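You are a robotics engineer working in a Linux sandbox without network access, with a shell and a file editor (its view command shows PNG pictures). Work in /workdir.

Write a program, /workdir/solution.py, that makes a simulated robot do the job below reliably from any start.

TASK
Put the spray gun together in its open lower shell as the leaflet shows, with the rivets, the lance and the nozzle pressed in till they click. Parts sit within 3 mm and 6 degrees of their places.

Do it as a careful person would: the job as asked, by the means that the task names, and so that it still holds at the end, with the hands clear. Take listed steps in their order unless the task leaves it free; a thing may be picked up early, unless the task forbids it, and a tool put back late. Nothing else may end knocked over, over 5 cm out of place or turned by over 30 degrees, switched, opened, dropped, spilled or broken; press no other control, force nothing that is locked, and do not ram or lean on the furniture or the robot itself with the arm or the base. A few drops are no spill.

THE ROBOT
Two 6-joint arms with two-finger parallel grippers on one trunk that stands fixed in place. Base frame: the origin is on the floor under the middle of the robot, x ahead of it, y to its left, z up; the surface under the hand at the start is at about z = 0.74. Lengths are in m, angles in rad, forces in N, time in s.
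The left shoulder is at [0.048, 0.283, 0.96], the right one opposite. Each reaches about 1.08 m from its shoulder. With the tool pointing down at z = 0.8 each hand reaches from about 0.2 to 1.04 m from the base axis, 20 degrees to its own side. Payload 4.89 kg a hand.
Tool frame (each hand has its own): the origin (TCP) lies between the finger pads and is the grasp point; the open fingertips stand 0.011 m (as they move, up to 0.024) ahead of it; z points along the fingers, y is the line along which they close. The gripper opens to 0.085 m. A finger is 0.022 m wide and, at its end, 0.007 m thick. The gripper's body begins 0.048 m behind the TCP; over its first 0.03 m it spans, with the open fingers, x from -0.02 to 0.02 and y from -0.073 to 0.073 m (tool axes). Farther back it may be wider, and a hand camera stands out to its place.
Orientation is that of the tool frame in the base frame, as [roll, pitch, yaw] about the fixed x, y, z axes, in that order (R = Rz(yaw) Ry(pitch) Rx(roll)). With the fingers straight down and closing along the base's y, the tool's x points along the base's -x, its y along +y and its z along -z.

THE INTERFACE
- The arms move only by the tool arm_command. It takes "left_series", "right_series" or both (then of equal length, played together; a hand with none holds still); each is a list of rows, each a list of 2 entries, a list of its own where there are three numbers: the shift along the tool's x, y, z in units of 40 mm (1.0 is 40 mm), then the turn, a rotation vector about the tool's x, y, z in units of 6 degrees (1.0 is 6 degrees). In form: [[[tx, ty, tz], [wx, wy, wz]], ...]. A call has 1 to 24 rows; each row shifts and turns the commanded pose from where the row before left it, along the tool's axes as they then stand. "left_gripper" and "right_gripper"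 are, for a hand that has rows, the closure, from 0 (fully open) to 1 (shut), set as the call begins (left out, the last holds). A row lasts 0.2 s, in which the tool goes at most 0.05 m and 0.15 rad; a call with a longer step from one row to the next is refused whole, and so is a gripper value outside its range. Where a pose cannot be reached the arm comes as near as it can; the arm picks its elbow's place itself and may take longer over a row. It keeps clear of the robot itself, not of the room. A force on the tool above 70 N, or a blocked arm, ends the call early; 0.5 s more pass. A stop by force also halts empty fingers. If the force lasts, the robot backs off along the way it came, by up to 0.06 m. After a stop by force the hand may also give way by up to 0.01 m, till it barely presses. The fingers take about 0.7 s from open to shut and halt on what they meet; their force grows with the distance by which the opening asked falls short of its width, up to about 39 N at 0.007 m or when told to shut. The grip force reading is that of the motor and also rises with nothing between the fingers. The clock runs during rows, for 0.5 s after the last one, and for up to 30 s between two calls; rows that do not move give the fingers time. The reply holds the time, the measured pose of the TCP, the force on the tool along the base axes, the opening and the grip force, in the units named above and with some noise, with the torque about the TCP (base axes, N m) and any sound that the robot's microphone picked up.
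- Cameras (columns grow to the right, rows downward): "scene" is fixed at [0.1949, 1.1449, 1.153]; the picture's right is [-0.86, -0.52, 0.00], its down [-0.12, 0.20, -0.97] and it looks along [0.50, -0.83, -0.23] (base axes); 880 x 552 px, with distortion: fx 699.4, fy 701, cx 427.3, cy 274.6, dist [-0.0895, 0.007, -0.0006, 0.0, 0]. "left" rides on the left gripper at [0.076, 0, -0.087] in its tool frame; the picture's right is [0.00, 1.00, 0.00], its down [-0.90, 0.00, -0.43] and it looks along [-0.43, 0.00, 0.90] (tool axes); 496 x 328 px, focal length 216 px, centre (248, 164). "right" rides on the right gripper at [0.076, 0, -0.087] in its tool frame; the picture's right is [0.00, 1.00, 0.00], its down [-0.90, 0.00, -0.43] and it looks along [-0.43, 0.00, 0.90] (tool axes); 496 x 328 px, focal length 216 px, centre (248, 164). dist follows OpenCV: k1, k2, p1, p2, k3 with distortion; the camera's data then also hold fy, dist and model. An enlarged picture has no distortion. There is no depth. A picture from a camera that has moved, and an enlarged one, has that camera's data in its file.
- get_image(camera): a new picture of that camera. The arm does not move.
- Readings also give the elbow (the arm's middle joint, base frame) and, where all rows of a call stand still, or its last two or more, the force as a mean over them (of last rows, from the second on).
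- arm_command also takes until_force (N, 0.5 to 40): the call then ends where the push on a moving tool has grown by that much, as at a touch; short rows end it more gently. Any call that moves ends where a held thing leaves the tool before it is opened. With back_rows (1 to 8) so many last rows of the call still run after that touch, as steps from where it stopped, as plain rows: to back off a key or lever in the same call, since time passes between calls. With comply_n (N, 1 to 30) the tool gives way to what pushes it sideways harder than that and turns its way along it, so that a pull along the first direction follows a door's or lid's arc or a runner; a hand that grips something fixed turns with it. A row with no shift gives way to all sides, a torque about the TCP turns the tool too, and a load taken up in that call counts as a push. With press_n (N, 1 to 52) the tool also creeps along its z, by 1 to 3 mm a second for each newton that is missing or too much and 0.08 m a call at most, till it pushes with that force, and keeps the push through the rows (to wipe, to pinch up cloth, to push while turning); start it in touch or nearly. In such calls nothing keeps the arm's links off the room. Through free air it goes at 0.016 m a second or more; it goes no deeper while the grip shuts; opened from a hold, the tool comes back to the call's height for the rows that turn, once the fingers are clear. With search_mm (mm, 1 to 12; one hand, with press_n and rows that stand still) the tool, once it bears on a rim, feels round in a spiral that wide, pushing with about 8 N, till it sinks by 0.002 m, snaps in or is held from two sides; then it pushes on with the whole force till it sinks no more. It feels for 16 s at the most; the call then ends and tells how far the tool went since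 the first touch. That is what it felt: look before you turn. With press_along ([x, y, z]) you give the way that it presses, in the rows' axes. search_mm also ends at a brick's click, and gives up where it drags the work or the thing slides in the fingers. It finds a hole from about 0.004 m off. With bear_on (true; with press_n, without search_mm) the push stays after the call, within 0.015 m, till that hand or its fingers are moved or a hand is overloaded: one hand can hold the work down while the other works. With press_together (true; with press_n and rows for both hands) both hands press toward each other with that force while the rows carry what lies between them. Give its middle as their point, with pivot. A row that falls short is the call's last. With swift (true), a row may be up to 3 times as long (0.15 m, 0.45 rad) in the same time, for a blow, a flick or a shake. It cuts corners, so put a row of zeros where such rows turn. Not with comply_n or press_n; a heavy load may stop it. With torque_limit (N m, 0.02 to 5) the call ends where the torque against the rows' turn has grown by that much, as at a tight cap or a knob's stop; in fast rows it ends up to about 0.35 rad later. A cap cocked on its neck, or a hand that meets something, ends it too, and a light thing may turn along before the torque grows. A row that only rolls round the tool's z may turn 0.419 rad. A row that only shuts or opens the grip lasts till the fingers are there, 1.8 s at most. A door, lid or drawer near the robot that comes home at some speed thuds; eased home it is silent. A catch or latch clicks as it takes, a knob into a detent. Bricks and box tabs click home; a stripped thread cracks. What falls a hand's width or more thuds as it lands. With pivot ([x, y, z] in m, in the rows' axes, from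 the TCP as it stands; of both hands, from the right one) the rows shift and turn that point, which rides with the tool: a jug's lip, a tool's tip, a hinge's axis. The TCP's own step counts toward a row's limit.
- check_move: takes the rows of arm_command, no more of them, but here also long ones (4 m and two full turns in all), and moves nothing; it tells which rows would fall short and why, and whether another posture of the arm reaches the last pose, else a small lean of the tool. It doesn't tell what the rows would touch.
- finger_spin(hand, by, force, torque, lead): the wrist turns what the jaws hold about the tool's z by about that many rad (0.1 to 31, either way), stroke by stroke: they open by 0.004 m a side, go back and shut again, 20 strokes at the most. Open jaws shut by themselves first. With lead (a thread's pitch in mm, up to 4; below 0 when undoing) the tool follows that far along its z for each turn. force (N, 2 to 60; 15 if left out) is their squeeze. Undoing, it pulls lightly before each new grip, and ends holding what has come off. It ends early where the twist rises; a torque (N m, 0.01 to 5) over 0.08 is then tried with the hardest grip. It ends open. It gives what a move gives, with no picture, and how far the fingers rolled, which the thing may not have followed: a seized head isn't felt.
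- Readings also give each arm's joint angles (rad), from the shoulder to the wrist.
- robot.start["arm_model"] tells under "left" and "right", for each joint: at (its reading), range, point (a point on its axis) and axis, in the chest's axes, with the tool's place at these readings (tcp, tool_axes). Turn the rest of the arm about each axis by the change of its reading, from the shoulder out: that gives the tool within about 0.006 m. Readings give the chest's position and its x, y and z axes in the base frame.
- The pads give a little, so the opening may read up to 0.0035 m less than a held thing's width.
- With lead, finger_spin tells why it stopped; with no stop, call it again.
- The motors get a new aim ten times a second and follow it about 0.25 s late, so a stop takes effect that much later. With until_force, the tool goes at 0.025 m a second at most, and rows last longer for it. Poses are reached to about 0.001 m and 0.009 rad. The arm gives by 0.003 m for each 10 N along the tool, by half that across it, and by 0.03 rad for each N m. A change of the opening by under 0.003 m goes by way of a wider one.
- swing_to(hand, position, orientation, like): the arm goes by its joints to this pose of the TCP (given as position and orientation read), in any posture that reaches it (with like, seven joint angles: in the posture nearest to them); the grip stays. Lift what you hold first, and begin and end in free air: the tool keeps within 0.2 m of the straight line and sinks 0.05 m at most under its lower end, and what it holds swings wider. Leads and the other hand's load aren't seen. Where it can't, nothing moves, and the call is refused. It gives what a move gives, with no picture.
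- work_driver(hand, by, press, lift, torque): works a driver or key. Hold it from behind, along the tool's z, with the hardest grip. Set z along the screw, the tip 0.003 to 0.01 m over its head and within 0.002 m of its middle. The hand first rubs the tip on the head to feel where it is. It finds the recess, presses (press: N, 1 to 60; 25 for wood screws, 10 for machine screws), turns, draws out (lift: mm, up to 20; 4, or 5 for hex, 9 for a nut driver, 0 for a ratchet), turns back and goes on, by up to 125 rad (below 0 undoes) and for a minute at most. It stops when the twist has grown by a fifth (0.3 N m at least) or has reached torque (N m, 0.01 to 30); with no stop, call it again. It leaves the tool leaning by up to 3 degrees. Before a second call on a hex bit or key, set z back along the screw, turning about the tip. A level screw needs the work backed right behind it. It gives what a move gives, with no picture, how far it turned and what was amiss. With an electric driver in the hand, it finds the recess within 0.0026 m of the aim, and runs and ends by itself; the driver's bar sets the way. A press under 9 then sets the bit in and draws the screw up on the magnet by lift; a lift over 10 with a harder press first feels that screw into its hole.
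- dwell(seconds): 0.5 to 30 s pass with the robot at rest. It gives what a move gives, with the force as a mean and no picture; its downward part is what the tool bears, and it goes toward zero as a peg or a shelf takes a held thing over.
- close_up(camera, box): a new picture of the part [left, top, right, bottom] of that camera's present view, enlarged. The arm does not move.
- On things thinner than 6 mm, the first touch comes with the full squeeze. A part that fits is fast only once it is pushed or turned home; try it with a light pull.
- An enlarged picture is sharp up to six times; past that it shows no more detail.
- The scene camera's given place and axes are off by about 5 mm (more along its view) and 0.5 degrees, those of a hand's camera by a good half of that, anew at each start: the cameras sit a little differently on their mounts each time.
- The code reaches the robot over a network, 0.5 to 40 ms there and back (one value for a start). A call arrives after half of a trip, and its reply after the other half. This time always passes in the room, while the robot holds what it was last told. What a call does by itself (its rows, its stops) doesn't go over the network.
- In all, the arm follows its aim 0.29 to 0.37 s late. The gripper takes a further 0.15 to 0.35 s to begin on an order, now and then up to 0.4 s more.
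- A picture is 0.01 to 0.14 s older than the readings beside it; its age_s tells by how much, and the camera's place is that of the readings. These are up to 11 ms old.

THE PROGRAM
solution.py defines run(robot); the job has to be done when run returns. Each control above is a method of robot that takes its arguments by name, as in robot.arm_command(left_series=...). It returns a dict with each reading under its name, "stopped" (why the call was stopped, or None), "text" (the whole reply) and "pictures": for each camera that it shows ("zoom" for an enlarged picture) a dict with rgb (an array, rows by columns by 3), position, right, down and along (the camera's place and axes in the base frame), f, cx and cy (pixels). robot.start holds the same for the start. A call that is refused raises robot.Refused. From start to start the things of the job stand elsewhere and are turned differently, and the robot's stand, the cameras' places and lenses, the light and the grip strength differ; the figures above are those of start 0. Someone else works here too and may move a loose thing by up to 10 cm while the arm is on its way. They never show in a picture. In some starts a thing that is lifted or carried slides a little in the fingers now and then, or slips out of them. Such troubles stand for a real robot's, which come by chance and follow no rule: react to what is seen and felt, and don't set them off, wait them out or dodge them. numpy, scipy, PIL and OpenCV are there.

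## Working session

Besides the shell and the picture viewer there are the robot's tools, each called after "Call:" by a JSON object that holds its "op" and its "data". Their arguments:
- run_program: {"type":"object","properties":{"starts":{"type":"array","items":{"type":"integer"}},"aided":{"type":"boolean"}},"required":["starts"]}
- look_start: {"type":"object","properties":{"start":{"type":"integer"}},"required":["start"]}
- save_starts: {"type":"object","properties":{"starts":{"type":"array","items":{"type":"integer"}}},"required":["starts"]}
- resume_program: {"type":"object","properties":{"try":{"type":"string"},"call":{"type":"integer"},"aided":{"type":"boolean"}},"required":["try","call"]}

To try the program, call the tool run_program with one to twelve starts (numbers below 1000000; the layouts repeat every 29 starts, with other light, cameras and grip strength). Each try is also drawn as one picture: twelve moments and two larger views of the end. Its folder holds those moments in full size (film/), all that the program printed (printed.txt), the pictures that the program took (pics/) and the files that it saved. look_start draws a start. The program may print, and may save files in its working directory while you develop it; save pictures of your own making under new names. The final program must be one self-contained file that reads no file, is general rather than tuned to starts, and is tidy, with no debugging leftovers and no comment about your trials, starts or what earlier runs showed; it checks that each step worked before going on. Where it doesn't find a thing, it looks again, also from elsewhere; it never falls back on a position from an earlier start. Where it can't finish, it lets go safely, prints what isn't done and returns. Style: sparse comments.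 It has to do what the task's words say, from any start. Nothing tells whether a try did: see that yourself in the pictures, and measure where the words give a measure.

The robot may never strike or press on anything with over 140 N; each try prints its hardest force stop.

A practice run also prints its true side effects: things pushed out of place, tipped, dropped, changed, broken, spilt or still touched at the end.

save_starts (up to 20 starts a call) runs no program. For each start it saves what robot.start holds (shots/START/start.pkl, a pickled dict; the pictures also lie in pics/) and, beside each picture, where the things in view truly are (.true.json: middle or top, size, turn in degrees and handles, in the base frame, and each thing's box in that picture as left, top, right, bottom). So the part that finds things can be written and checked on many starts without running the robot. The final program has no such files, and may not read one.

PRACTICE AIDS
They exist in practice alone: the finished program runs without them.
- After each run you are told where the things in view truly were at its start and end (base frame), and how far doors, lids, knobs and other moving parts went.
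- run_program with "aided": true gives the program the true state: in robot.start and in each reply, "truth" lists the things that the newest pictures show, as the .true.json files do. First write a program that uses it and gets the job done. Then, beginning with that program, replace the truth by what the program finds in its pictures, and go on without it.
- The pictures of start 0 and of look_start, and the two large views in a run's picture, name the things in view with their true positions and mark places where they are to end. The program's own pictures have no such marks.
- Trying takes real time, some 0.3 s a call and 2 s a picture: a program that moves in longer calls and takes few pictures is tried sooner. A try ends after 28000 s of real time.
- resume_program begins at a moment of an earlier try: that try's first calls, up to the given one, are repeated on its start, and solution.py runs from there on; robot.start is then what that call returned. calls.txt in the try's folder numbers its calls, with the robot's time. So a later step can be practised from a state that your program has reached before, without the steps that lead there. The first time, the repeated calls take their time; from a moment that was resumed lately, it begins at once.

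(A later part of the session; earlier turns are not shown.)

View /workdir/pics/s1.png

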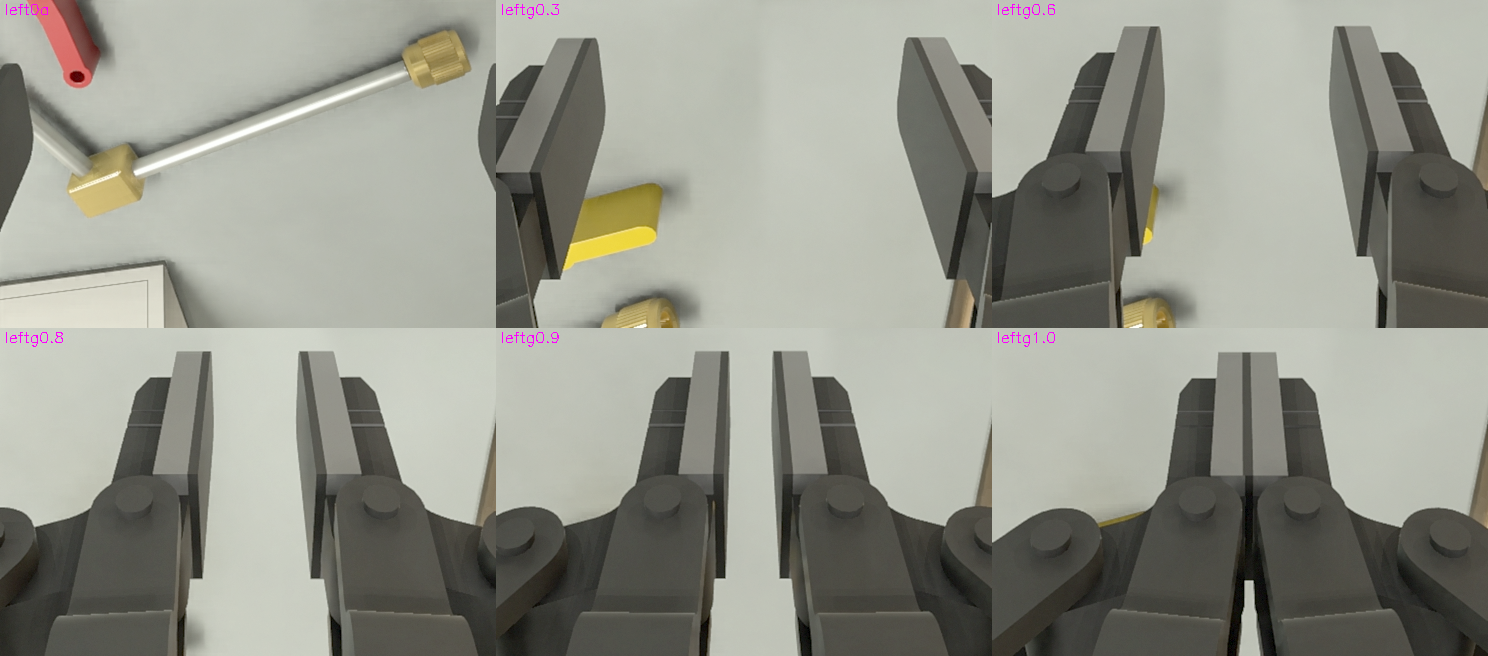

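View /workdir/pics/s2.png

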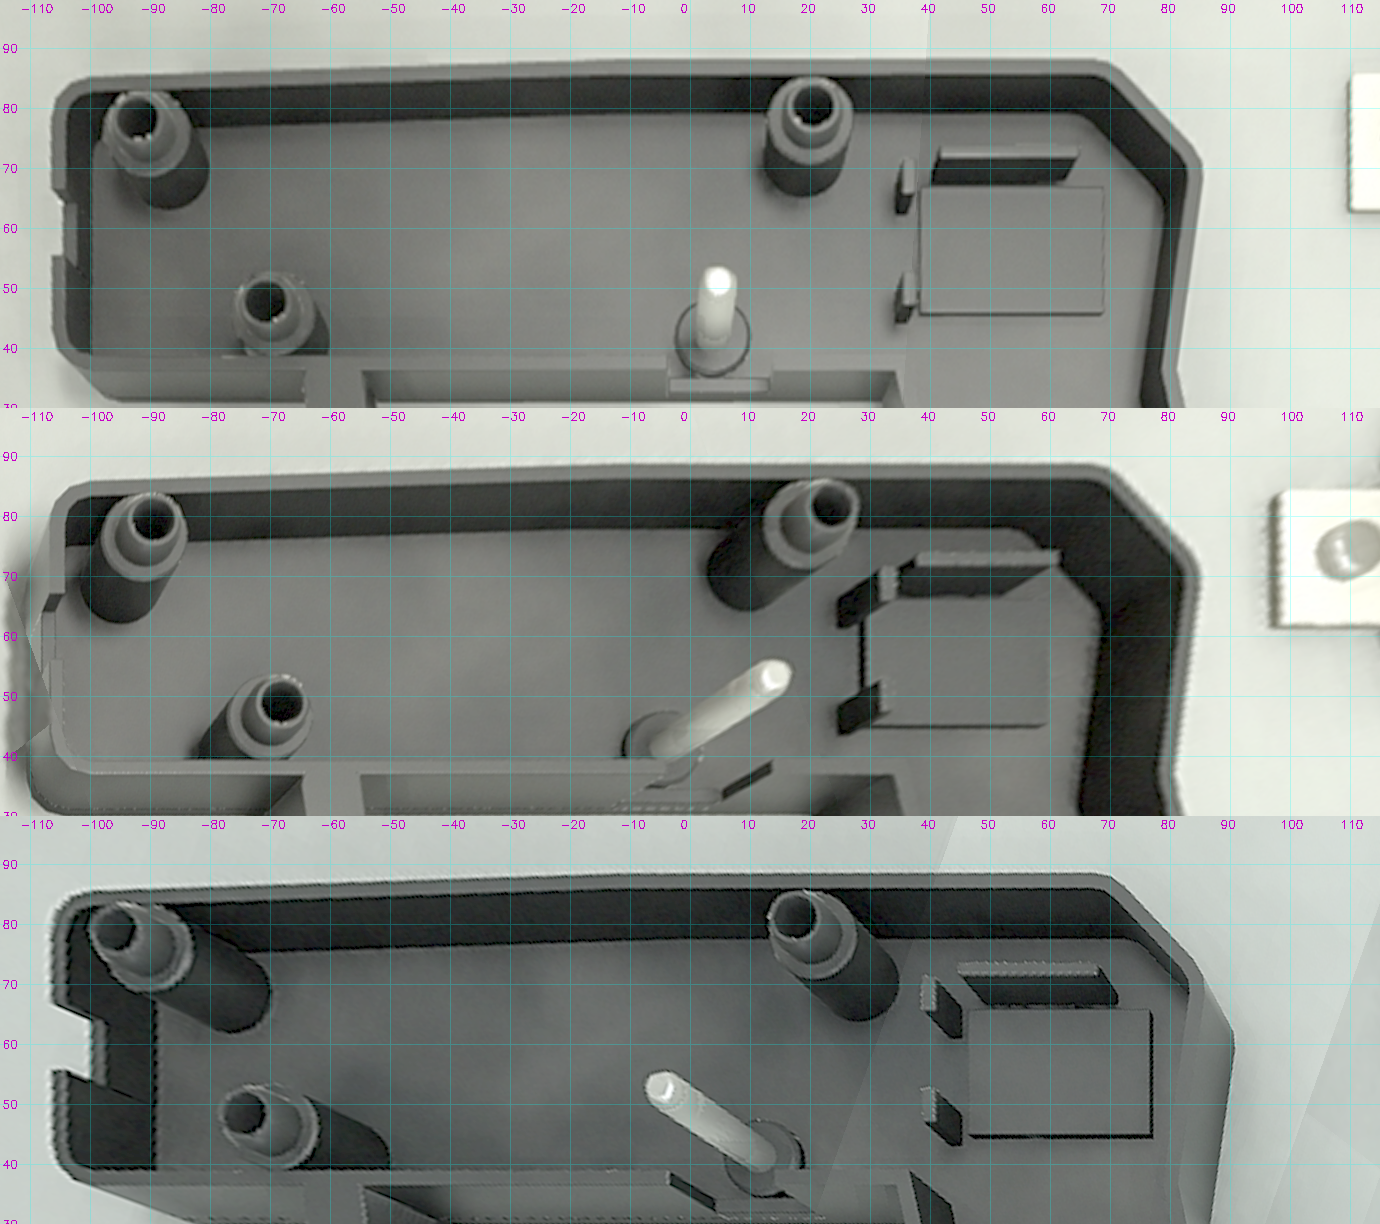

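```bash
cd /workdir; ls -la . dev runs pics | head -150; cat dev/p0_head.py dev/p1_shape.py
```

```text
.:
total 36
drwxr-xr-x  7 agent agent 4096 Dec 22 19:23 .
drwxr-xr-x 22 root  root  4096 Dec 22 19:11 ..
drwxr-xr-x  2 agent agent 4096 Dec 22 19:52 dev
drwxr-xr-x  2 agent agent 4096 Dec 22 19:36 pics
drwxr-xr-x  9 agent agent 4096 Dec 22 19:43 runs
drwxr-xr-x 31 agent agent 4096 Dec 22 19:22 shots
-rw-r--r--  1 agent agent 3962 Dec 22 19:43 solution.py
drwxr-xr-x  3 agent agent 4096 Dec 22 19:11 start0
-rw-r--r--  1 agent agent  921 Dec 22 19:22 tab.py

dev:
total 76
drwxr-xr-x 2 agent agent  4096 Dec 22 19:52 .
drwxr-xr-x 7 agent agent  4096 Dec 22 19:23 ..
-rw-r--r-- 1 agent agent  2853 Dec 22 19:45 ba.py
-rw-r--r-- 1 agent agent  2920 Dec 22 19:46 ba2.py
-rw-r--r-- 1 agent agent  3035 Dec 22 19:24 base0.py
-rw-r--r-- 1 agent agent   558 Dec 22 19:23 e1.py
-rw-r--r-- 1 agent agent   410 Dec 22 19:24 e2.py
-rw-r--r-- 1 agent agent  2381 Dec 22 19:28 e3.py
-rw-r--r-- 1 agent agent  1723 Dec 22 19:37 e4.py
-rw-r--r-- 1 agent agent   897 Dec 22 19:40 e5.py
-rw-r--r-- 1 agent agent   927 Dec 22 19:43 e6.py
-rw-r--r-- 1 agent agent   457 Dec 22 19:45 mount0.pkl
-rw-r--r-- 1 agent agent  1807 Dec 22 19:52 p0_head.py
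-rw-r--r-- 1 agent agent  4220 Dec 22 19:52 p1_shape.py
-rw-r--r-- 1 agent agent 10398 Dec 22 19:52 p3_fit.py
-rw-r--r-- 1 agent agent  3553 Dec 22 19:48 tools.py

pics:
total 10380
drwxr-xr-x 2 agent agent    4096 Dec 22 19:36 .
drwxr-xr-x 7 agent agent    4096 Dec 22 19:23 ..
-rw-r--r-- 1 agent agent 4319658 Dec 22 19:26 leaf.png
-rw-r--r-- 1 agent agent 1331830 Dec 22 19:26 leaf_a.png
-rw-r--r-- 1 agent agent 1177816 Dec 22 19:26 leaf_b.png
-rw-r--r-- 1 agent agent  868227 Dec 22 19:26 leaf_s.png
-rw-r--r-- 1 agent agent 1114894 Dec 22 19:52 s1.png
-rw-r--r-- 1 agent agent 1797394 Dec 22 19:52 s2.png

runs:
total 36
drwxr-xr-x 9 agent agent 4096 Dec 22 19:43 .
drwxr-xr-x 7 agent agent 4096 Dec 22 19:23 ..
drwxr-xr-x 3 agent agent 4096 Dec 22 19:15 002_start1
drwxr-xr-x 4 agent agent 4096 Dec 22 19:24 004_start1
drwxr-xr-x 4 agent agent 4096 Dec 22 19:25 005_start1
drwxr-xr-x 4 agent agent 4096 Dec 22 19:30 006_start0
drwxr-xr-x 4 agent agent 4096 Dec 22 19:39 007_start0
drwxr-xr-x 4 agent agent 4096 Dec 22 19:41 008_start0
drwxr-xr-x 4 agent agent 4096 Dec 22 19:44 009_start0
"""Assembles the spray gun: pipe, trigger lock, trigger, top shell, five rivets, lance, nozzle.

Parts are found by colour and outline in the hand cameras' pictures, then measured by fitting
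their edges. Poses are 4x4 matrices in metres; the parts' drawings are in millimetres.
"""
import cv2
import numpy as np
from scipy.spatial.transform import Rotation

MM = 0.001
DEG = np.pi / 180
UP = np.array([0.0, 0.0, 1.0])
inv = np.linalg.inv
norm = np.linalg.norm


# ---------------------------------------------------------------- geometry

def pose(position=(0, 0, 0), axes=None):
    T = np.eye(4)
    T[:3, 3] = position
    if axes is not None:
        T[:3, :3] = axes
    return T


def turn(vector):
    return pose(axes=Rotation.from_rotvec(vector).as_matrix())


def shift(x=0.0, y=0.0, z=0.0):
    return pose((x, y, z))


def rx(a):
    return turn((a, 0, 0))


def ry(a):
    return turn((0, a, 0))


def rz(a):
    return turn((0, 0, a))


def from_twist(x):
    return pose(x[:3]) @ turn(x[3:])


def to_twist(T):
    return np.r_[T[:3, 3], Rotation.from_matrix(T[:3, :3]).as_rotvec()]


def apply(T, points):
    return np.asarray(points, float) @ T[:3, :3].T + T[:3, 3]


def unit(v):
    return np.asarray(v, float) / np.maximum(norm(v, axis=-1, keepdims=True), 1e-12)


def frame(position, z, x):
    """The pose with its z along z and its x as near to x as can be."""
    z = unit(z)
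    y = unit(np.cross(z, x))
    return pose(position, np.column_stack([np.cross(y, z), y, z]))


def heading(T):
    return np.arctan2(T[1, 0], T[0, 0])


def wrap(a):
    return (a + np.pi) % (2 * np.pi) - np.pi


def between(A, B, share):
    step = to_twist(inv(A) @ B)
    return A @ from_twist(share * step)


def gap(A, B):
    step = to_twist(inv(A) @ B)
    return norm(step[:3]), norm(step[3:])


# ---------------------------------------------------------------- part models

TABLE, BLACK, HOLE, STEEL, GREY, RED, YELLOW, GREEN, FINGER = range(9)
ALONG_X = ry(np.pi / 2)


class Shape:
    """Flat faces and the edges between them, given in mm."""

    def __init__(self):
        self.faces, self.stuff, self.edge_list = [], [], []

    def face(self, loops, stuff, place):
        self.faces.append([apply(place, np.asarray(loop, float) * MM) for loop in loops])
        self.stuff.append(stuff)
        return len(self.faces) - 1

    def edge(self, a, b, one, other, place, weight):
        self.edge_list.append((*apply(place, np.array([a, b]) * MM), one, other, weight))

    def prism(self, loops, z0, z1, stuff, place=np.eye(4), bore=None, foot=1.0):
        """The first loop is the outline, the others are openings; foot weighs the lower edges."""
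        loops = [np.asarray(loop, float) for loop in loops]
        loops = [loop if (cv2.contourArea(np.float32(loop), True) > 0) == (i == 0) else loop[::-1]
                 for i, loop in enumerate(loops)]
        low, high = ([np.c_[loop, np.full(len(loop), z)] for loop in loops] for z in (z0, z1))
        top = self.face(high, stuff, place)
        bottom = self.face([loop[::-1] for loop in low], stuff, place)
        for k, (a, b) in enumerate(zip(low, high)):
            wall = bore if k and bore is not None else stuff
            walls = [self.face([[a[i - 1], a[i], b[i], b[i - 1]]], wall, place) for i in range(len(a))]
            for i, side in enumerate(walls):
                self.edge(b[i - 1], b[i], top, side, place, 1.0)
                self.edge(a[i - 1], a[i], bottom, side, place, foot)
                self.edge(a[i - 1], b[i - 1], walls[i - 1], side, place, 1.0)
        return self

    def loft(self, rings, stuff, place=np.eye(4), weight=1.0):
        """A closed body through rings that run anticlockwise about a rising z."""
        band = [self.face([rings[0][::-1]], stuff, place)] * len(rings[0])
        for a, b in zip(rings, rings[1:]):
            walls = [self.face([[a[i - 1], a[i], b[i], b[i - 1]]], stuff, place) for i in range(len(a))]
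            for i, side in enumerate(walls):
                self.edge(a[i - 1], a[i], band[i], side, place, weight)
                self.edge(a[i - 1], b[i - 1], walls[i - 1], side, place, weight)
            band = walls
        cap = self.face([rings[-1]], stuff, place)
        for i, side in enumerate(band):
            self.edge(rings[-1][i - 1], rings[-1][i], side, cap, place, weight)
        return self

    def lathe(self, profile, stuff, place=np.eye(4), sides=24, weight=1.0):
        rings = [np.c_[circle(0, 0, r, sides), np.full(sides, z)] for z, r in profile]
        return self.loft(rings, stuff, place, weight)

    def patch(self, outline, z, stuff, place=np.eye(4), weight=1.0):
        ring = np.c_[outline, np.full(len(outline), z + 0.05)]
        face = self.face([ring], stuff, place)
        for i in range(len(ring)):
            self.edge(ring[i - 1], ring[i], face, face, place, weight)
        return self

    def done(self):
        self.stuff = np.array(self.stuff)
        self.normals = unit([np.cross(f[0], np.roll(f[0], -1, 0)).sum(0) for f in self.faces])
        self.anchors = np.array([f[0][0] for f in self.faces])
        self.corners = np.concatenate([loop for f in self.faces for loop in f])
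        self.following = np.concatenate([np.roll(loop, -1, 0) for f in self.faces for loop in f])
        self.owner = np.concatenate([np.full(len(loop), i) for i, f in enumerate(self.faces) for loop in f])
        self.a, self.b, self.one, self.other, self.weight = map(np.array, zip(*self.edge_list))
        self.middle = (self.corners.min(0) + self.corners.max(0)) / 2
        return self


def circle(x, y, r, sides=24):
    a = np.arange(sides) * 2 * np.pi / sides
    return np.c_[x + r * np.cos(a), y + r * np.sin(a)]


def box(x0, x1, y0, y1):
    return np.array([(x0, y0), (x1, y0), (x1, y1), (x0, y1)], float)


def arc(x, y, r, start, end, count):
    a = np.linspace(start, end, count) * DEG
    return list(np.c_[x + r * np.cos(a), y + r * np.sin(a)])


def at_mm(x, y, z=0.0):
    return shift(x * MM, y * MM, z * MM)
```

```bash
cd /workdir; cat dev/p3_fit.py; cat dev/base0.py; cat dev/tools.py
```

```text
# ---------------------------------------------------------------- fitting models to pictures

CAMERA = frame((0.076, 0, -0.087), (-0.4293, 0, 0.9032), (0, 1, 0))
FOCAL, WIDTH, HEIGHT = 215.64, 496, 328
BRIGHT, REDNESS, YELLOWNESS, GREENNESS = range(4)
CHANNELS = np.float32([[1 / 3, 1 / 3, 1 / 3], [1, -0.5, -0.5], [0.5, 0.5, -1], [-0.7, 1, -0.3]])
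HUE = {RED: REDNESS, YELLOW: YELLOWNESS, GREEN: GREENNESS}
SHADE = {HOLE: 0, BLACK: 1}


class Lens:
    """How a hand's camera sits on the tool, and the gains that make its table grey."""

    def __init__(self):
        self.mount = CAMERA.copy()
        self.gains = np.ones(3, np.float32)


class View:
    def __init__(self, picture, tool, opening, lens):
        self.rgb = picture['rgb']
        self.f, self.centre = picture['f'], np.array([picture['cx'], picture['cy']]) - 0.5
        self.tool, self.opening, self.lens = tool, opening, lens
        self.blurred = {}

    @property
    def camera(self):
        return self.tool @ self.lens.mount

    def pixels(self, seen):
        return self.centre + self.f * seen[..., :2] / np.maximum(seen[..., 2:], 0.005)

    def project(self, points):
        return self.pixels(apply(inv(self.camera), points))

    def rays(self, pixels):
        return np.concatenate([(pixels - self.centre) / self.f, np.ones_like(pixels[..., :1])], -1)

    def inside(self, pixels, margin):
        return ((pixels > margin) & (pixels < np.array(self.rgb.shape[1::-1]) - 1 - margin)).all(-1)

    def channels(self, blur):
        if blur not in self.blurred:
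            image = (self.rgb * self.lens.gains) @ CHANNELS.T
            self.blurred[blur] = cv2.GaussianBlur(image, (0, 0), blur)
        return self.blurred[blur]


class Body:
    """A shape at a pose: in the base frame, or in the tool frame of the hand whose lens is given."""

    def __init__(self, shape, T, held_by=None):
        self.shape, self.T, self.held_by = shape, T, held_by

    def seen_from(self, view):
        return inv(view.lens.mount if self.held_by is view.lens else view.camera) @ self.T


class Scenery:
    """The faces that a view sees from the front."""

    def __init__(self, view, bodies):
        self.view = view
        starts, ends, owner, planes, stuff = [], [], [], [], []
        count = 0
        for body in bodies:
            s, T = body.shape, body.seen_from(view)
            normals = s.normals @ T[:3, :3].T
            offset = (normals * apply(T, s.anchors)).sum(1)
            front = offset < -1e-7
            keep = front[s.owner]
            starts.append(view.pixels(apply(T, s.corners[keep])))
            ends.append(view.pixels(apply(T, s.following[keep])))
            owner.append(count + (np.cumsum(front) - 1)[s.owner[keep]])
            planes.append(normals[front] / offset[front, None])
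            stuff.append(s.stuff[front])
            count += front.sum()
        self.a, self.b = np.float32(np.concatenate(starts)), np.float32(np.concatenate(ends))
        self.first = np.flatnonzero(np.diff(np.concatenate(owner), prepend=-1))
        self.planes, self.stuff = np.concatenate(planes), np.concatenate(stuff)

    def nearest(self, pixels):
        """The depth and the stuff of the nearest face at each pixel."""
        u, v = np.float32(pixels).T[:, :, None]
        a, d = self.a, self.b - self.a
        slope = d[:, 0] / np.where(d[:, 1] == 0, np.float32(1), d[:, 1])
        crossed = ((a[:, 1] > v) != (self.b[:, 1] > v)) & (u < a[:, 0] + (v - a[:, 1]) * slope)
        nearness = np.logical_xor.reduceat(crossed, self.first, 1) * (self.view.rays(pixels) @ self.planes.T)
        best = nearness.max(1)
        return 1 / np.maximum(best, 1e-3), np.where(best > 0, self.stuff[nearness.argmax(1)], TABLE)


def contrast(ahead, behind):
    """The channel that shows an edge between two stuffs, and its sign (0: either); None if there is none."""
    if ahead == behind or FINGER in (ahead, behind):
        return None
    if HOLE not in (ahead, behind):
        for stuff, sign in ((ahead, 1), (behind, -1)):
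            if stuff in HUE:
                return HUE[stuff], sign
    return BRIGHT, np.sign(SHADE.get(ahead, 2) - SHADE.get(behind, 2))


CONTRAST = np.array([[contrast(a, b) or (-1, 0) for b in range(9)] for a in range(9)])


def outline_samples(view, body, scenery, spacing):
    """Points on the body's visible edges: in its frame, in the picture, their normals, contrast and weight."""
    s, T = body.shape, body.seen_from(view)
    front = ((s.normals @ T[:3, :3].T) * apply(T, s.anchors)).sum(1) < 0
    marked = (s.one == s.other) | (s.stuff[s.one] != s.stuff[s.other])
    use = (front[s.one] != front[s.other]) | (marked & front[s.one])
    use &= (apply(T, s.a)[:, 2] > 0.02) & (apply(T, s.b)[:, 2] > 0.02) & (s.weight > 0)
    a, b = s.a[use], s.b[use]
    run = view.pixels(apply(T, b)) - view.pixels(apply(T, a))
    length = np.minimum(norm(run, axis=1), 3000) + 1e-9
    total = np.cumsum(length)
    marks = np.arange(spacing / 2, total[-1] if len(total) else 0, spacing)
    k = np.searchsorted(total, marks)
    points = b[k] + (a[k] - b[k]) * ((total[k] - marks) / length[k])[:, None]
    seen = apply(T, points)
    pixels = view.pixels(seen)
    keep = view.inside(pixels, 5)
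    keep[keep] = scenery.nearest(pixels[keep])[0] > seen[keep, 2] - 0.4 * MM
    points, pixels, k = points[keep], pixels[keep], k[keep]
    normals = unit(run[k][:, ::-1] * [1, -1])
    kind = CONTRAST[scenery.nearest(pixels + 1.5 * normals)[1], scenery.nearest(pixels - 1.5 * normals)[1]]
    keep = kind[:, 0] >= 0
    return points[keep], pixels[keep], normals[keep], kind[keep], s.weight[use][k][keep]


def find_edges(view, pixels, normals, kind, reach):
    """How far along each normal the picture's edge lies (px), and how strong it is."""
    blur = 0.7 if reach < 8 else 1.3
    steps = np.arange(-int(reach) - 2, int(reach) + 3)
    line = pixels[:, None] + steps[:, None] * normals[:, None]
    aside = 1.5 * normals[:, None, ::-1] * [1, -1]
    profile = sum(cv2.remap(view.channels(blur), np.float32(line + k * aside), None, cv2.INTER_LINEAR,
                            borderMode=cv2.BORDER_REPLICATE) for k in (-1, 0, 1)) / 3
    rows = np.arange(len(pixels))
    profile = profile[rows, :, kind[:, 0]]
    slope = (profile[:, 2:] - profile[:, :-2]) * blur
    slope = np.where(kind[:, 1:] == 0, abs(slope), slope * kind[:, 1:])
    left, mid, right = slope[:, :-2], slope[:, 1:-1], slope[:, 2:]
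    merit = np.where((mid >= left) & (mid > right), np.maximum(mid, 0), 0)
    best = (merit * np.exp(-0.5 * (steps[2:-2] / (0.7 * reach)) ** 2)).argmax(1)
    left, mid, right = left[rows, best], mid[rows, best], right[rows, best]
    fine = np.clip(0.5 * (left - right) / np.minimum(left - 2 * mid + right, -1e-6), -0.5, 0.5)
    return steps[2:-2][best] + fine, merit[rows, best]


class Matches:
    """Edge points of one body paired with edges in one view."""

    def __init__(self, view, body, scenery, reach, spacing):
        self.view, self.body = view, body
        self.points, pixels, self.normals, kind, self.weight = outline_samples(view, body, scenery, spacing)
        self.count = len(pixels)
        if self.count:
            depth = np.median(apply(body.seen_from(view), self.points)[:, 2])
            self.pixel = depth / view.f
            offset, strength = find_edges(view, pixels, self.normals, kind, np.clip(reach / self.pixel, 2, 60))
            self.target = pixels + offset[:, None] * self.normals
            self.trust = strength ** 2 / (strength ** 2 + 8.0 ** 2)

    def errors(self):
        """Distances (m) to the matched edges, and their slopes by the body's pose and by the camera's mount."""
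        T = self.body.seen_from(self.view)
        seen = apply(T, self.points)
        error = ((self.view.pixels(seen) - self.target) * self.normals).sum(1) * seen[:, 2] / self.view.f
        slope = np.c_[self.normals, -(self.normals * seen[:, :2]).sum(1) / seen[:, 2]]
        local = slope @ T[:3, :3]
        return error, np.c_[local, np.cross(self.points, local)], -np.c_[slope, np.cross(seen, slope)]


def fit(views, free, others=(), reach=(4, 2, 1, 0.6), lenses=(), spacing=6):
    """Moves the free bodies, given as (body, spread about its present pose), and the lenses' mounts
    till the models' edges lie on the pictures'. Returns the share of each body's edges that then agree."""
    bodies = [body for body, _ in free]
    homes = [body.T.copy() for body in bodies] + [CAMERA] * len(lenses)
    spread = np.concatenate([s for _, s in free] + [[4 * MM] * 3 + [0.5 * DEG] * 3] * len(lenses))
    matches = []
    for width in reach:
        matches = []
        for view in views:
            scenery = Scenery(view, bodies + list(others) + [Body(finger_shape(view.opening), np.eye(4), view.lens)])
            matches += [Matches(view, body, scenery, width * MM, spacing) for body in bodies]
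        matches = [m for m in matches if m.count]
        for share in (0.6, 0.4, 0.25, 0.2):
            now = [body.T for body in bodies] + [lens.mount for lens in lenses]
            H = np.diag(spread ** -2.0)
            g = H @ np.concatenate([to_twist(inv(home) @ T) for home, T in zip(homes, now)])
            for m in matches:
                error, by_body, by_mount = m.errors()
                J = np.zeros((m.count, len(spread)))
                k = 6 * bodies.index(m.body)
                J[:, k:k + 6] = by_body
                if m.view.lens in lenses:
                    k = 6 * (len(bodies) + lenses.index(m.view.lens))
                    J[:, k:k + 6] = by_mount
                scale = max(share * width * MM, 0.5 * m.pixel)
                w = m.weight * m.trust / (1 + (error / scale) ** 2) ** 2 / (1.5 * m.pixel + 0.3 * MM) ** 2
                H += J.T @ (J * w[:, None])
                g += J.T @ (w * error)
            step = -np.linalg.solve(H, g).reshape(-1, 6)
            for body, x in zip(bodies, step):
                body.T = body.T @ from_twist(x)
            for lens, x in zip(lenses, step[len(bodies):]):
                lens.mount = lens.mount @ from_twist(x)
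    return [agreement([m for m in matches if m.body is body]) for body in bodies]


def agreement(matches):
    hits = sum((m.weight * (abs(m.errors()[0]) < 0.2 * MM + 0.7 * m.pixel) * (m.trust > 0.2)).sum() for m in matches)
    return hits / (sum(m.weight.sum() for m in matches) + 5)

import pickle
import numpy as np
from scipy.spatial.transform import Rotation as Rot

def Rz(a): return Rot.from_euler('z', a).as_matrix()
def Ry(a): return Rot.from_euler('y', a).as_matrix()
def Rx(a): return Rot.from_euler('x', a).as_matrix()
DOWN = np.diag([-1.0, 1.0, -1.0])
rad = np.radians
CAM_P = np.array([0.076, 0, -0.087])

class Bot:
    def __init__(s, robot):
        s.r = robot; s.last = robot.start; s.n = 0; s.saved = {}
    def pose(s, h):
        return np.array(s.last[h + '_position']), Rot.from_euler('xyz', s.last[h + '_orientation']).as_matrix()
    def rows(s, p0, R0, p1, R1, step=0.04, turn=0.12):
        w = Rot.from_matrix(R0.T @ R1).as_rotvec()
        n = max(1, int(np.ceil(max(np.linalg.norm(p1 - p0) / step, np.linalg.norm(w) / turn))))
        out = []; R = R0
        for i in range(n):
            out.append([list(map(float, R.T @ (p1 - p0) / n / 0.04)), list(map(float, w / n / rad(6)))])
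            R = R @ Rot.from_rotvec(w / n).as_matrix()
        return out
    def cmd(s, h, rows, grip=None, **kw):
        if grip is not None: kw[h + '_gripper'] = grip
        s.last = s.r.arm_command(**{h + '_series': rows}, **kw)
        return s.last
    def move(s, h, p, R=None, step=0.04, turn=0.12, **kw):
        p0, R0 = s.pose(h)
        R = R0 if R is None else R
        rows = s.rows(p0, R0, np.array(p, float), R, step, turn)
        for i in range(0, len(rows), 24):
            r = s.cmd(h, rows[i:i + 24], **kw)
            if r['stopped']: print('stopped', r['stopped']); break
        p1, R1 = s.pose(h)
        print('move', h, np.round(p, 4), 'err mm', np.round((p1 - p) * 1000, 1), 'deg', np.round(np.degrees(Rot.from_matrix(R1 @ R.T).as_rotvec()), 2), 't', r['t'], 'pics', list(r.get('pictures', {})))
        return r
    def pic(s, cam, name, box=None):
        r = s.r.get_image(camera=cam) if box is None else s.r.close_up(camera=cam, box=box)
        p = r['pictures'][cam if box is None else 'zoom']
        p = dict(p); p['reading'] = {k: v for k, v in r.items() if k not in ('pictures',)}
        s.saved[name] = p
        return p
    def dump(s, name='saved.pkl'):
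        pickle.dump(s.saved, open(name, 'wb'))

def project(p, P):
    d = np.atleast_2d(P) - p['position']
    z = d @ p['along']
    return np.stack([p['cx'] + p['f'] * (d @ p['right']) / z, p['cy'] + p['f'] * (d @ p['down']) / z], -1)

def cam_of(pos, R):
    return dict(position=pos + R @ CAM_P, right=R @ [0, 1, 0], down=R @ [-0.9032, 0, -0.4293], along=R @ [-0.4293, 0, 0.9032], f=215.6, cx=248., cy=164.)

def zoom_at(b, h, P, name, k):
    u, v = project(cam_of(*b.pose(h)), np.array(P))[0]
    w, hh = 248 / k, 164 / k
    u = np.clip(u, w, 496 - w); v = np.clip(v, hh, 328 - hh)
    return b.pic(h, name, [float(u - w), float(v - hh), float(u + w), float(v + hh)])

def look_at(b, h, P, dist, R, row=110):
    d = R @ (np.array([-0.4293, 0, 0.9032]) + (row - 164) / 215.6 * np.array([-0.9032, 0, -0.4293]))
    d /= np.linalg.norm(d)
    return b.move(h, np.array(P) - d * dist - R @ CAM_P, R)
import pickle, numpy as np, cv2
def load(run): return pickle.load(open(f'/workdir/runs/{run}/saved.pkl','rb'))
def gam(im,g=0.6): return (255*(im/255.)**g).astype(np.uint8)
def sheet(ims,cols,out,g=1.0,k=1,labels=None):
    ims=[gam(i,g) for i in ims]
    if k!=1: ims=[cv2.resize(i,None,fx=k,fy=k,interpolation=cv2.INTER_CUBIC if k>1 else cv2.INTER_AREA) for i in ims]
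    h=max(i.shape[0] for i in ims); w=max(i.shape[1] for i in ims)
    rows=(len(ims)+cols-1)//cols
    S=np.zeros((rows*h,cols*w,3),np.uint8)
    for n,i in enumerate(ims):
        i=np.ascontiguousarray(i)
        if labels: cv2.putText(i,str(labels[n]),(4,14),0,0.5,(255,0,255),1)
        S[n//cols*h:n//cols*h+i.shape[0],n%cols*w:n%cols*w+i.shape[1]]=i
    cv2.imwrite('/workdir/pics/'+out,S[:,:,::-1])
def stitch(d,name,k=3.6):
    W=cv2.resize(d[name]['rgb'],None,fx=k,fy=k,interpolation=cv2.INTER_CUBIC)
    bx=[]
    for n,p in d.items():
        if n.startswith(name+'_'):
            s=215.6*k/p['f']
            M=np.array([[s,0,248*k-s*p['cx']],[0,s,164*k-s*p['cy']]])
            cv2.warpAffine(p['rgb'],M,W.shape[1::-1],W,borderMode=cv2.BORDER_TRANSPARENT)
            bx+= [M@[0,0,1],M@[496,328,1]]
    bx=np.array(bx).astype(int); a=np.maximum(bx.min(0),0); b=bx.max(0)
    return W[a[1]:b[1],a[0]:b[0]]
from scipy.spatial.transform import Rotation as Rot
def T4(p=(0,0,0),R=None):
    T=np.eye(4); T[:3,3]=p
    if R is not None: T[:3,:3]=R
    return T
def planar(x,y,z,yaw): return T4((x,y,z),Rot.from_euler('z',yaw,degrees=True).as_matrix())
def camT(p):
    C=np.array([p['right'],p['down'],p['along']]).T
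    u,_,v=np.linalg.svd(C)
    return T4(p['position'],u@v)
def ortho(pics,T,z,xr,yr,k,mount=np.eye(4)):
    xs=np.arange(xr[0],xr[1],1/k)+0.5/k; ys=np.arange(yr[1],yr[0],-1/k)-0.5/k
    X,Y=np.meshgrid(xs,ys)
    P=np.stack([X/1000,Y/1000,0*X+z/1000,0*X+1],-1)
    out=np.zeros(X.shape+(3,),np.uint8)
    for p in pics:
        Q=P@(np.linalg.inv(camT(p)@mount)@T).T
        u=p['cx']+p['f']*Q[...,0]/Q[...,2]-.5; v=p['cy']+p['f']*Q[...,1]/Q[...,2]-.5
        im=cv2.remap(p['rgb'],u.astype(np.float32),v.astype(np.float32),cv2.INTER_CUBIC)
        m=(u>1)&(v>1)&(u<p['rgb'].shape[1]-2)&(v<p['rgb'].shape[0]-2)
        out[m]=im[m]
    return out
def grid(im,xr,yr,k,step=10):
    o=im.copy(); g=im.copy()
    for x in range(int(np.ceil(xr[0]/step))*step,int(xr[1]),step):
        u=int(round((x-xr[0])*k)); cv2.line(g,(u,0),(u,o.shape[0]),(0,255,255),1)
    for y in range(int(np.ceil(yr[0]/step))*step,int(yr[1]),step):
        v=int(round((yr[1]-y)*k)); cv2.line(g,(0,v),(o.shape[1],v),(0,255,255),1)
    o=cv2.addWeighted(o,.75,g,.25,0)
    for x in range(int(np.ceil(xr[0]/step))*step,int(xr[1]),step):
        cv2.putText(o,str(x),(int((x-xr[0])*k)-10,12),0,0.38,(200,0,200),1)
    for y in range(int(np.ceil(yr[0]/step))*step,int(yr[1]),step):
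        cv2.putText(o,str(y),(2,int((yr[1]-y)*k)+4),0,0.38,(200,0,200),1)
    return o
def group(d,n): return [d[n]]+[p for k,p in d.items() if k.startswith(n+'_')]
def ex(x): return T4(x[:3],Rot.from_rotvec(x[3:6]).as_matrix())
M0={'left':ex(np.r_[np.array([-0.946,-1.796,0.966])/1000,np.radians([-0.102,-0.166,0.135])]),'right':ex(np.r_[np.array([-0.161,0.831,3.34])/1000,np.radians([-0.102,-0.025,0.052])])}
BIAS={'left':np.array([0.45,0.6,-0.3])/1000,'right':np.array([-0.5,1.35,0.7])/1000}
def load6():
    d=load('006_start0')
    for k,p in d.items():
        p['hand']='right' if k.startswith(('top','strip','shellD')) else 'left'
        p['position']=p['position']-BIAS[p['hand']]
    return d
```

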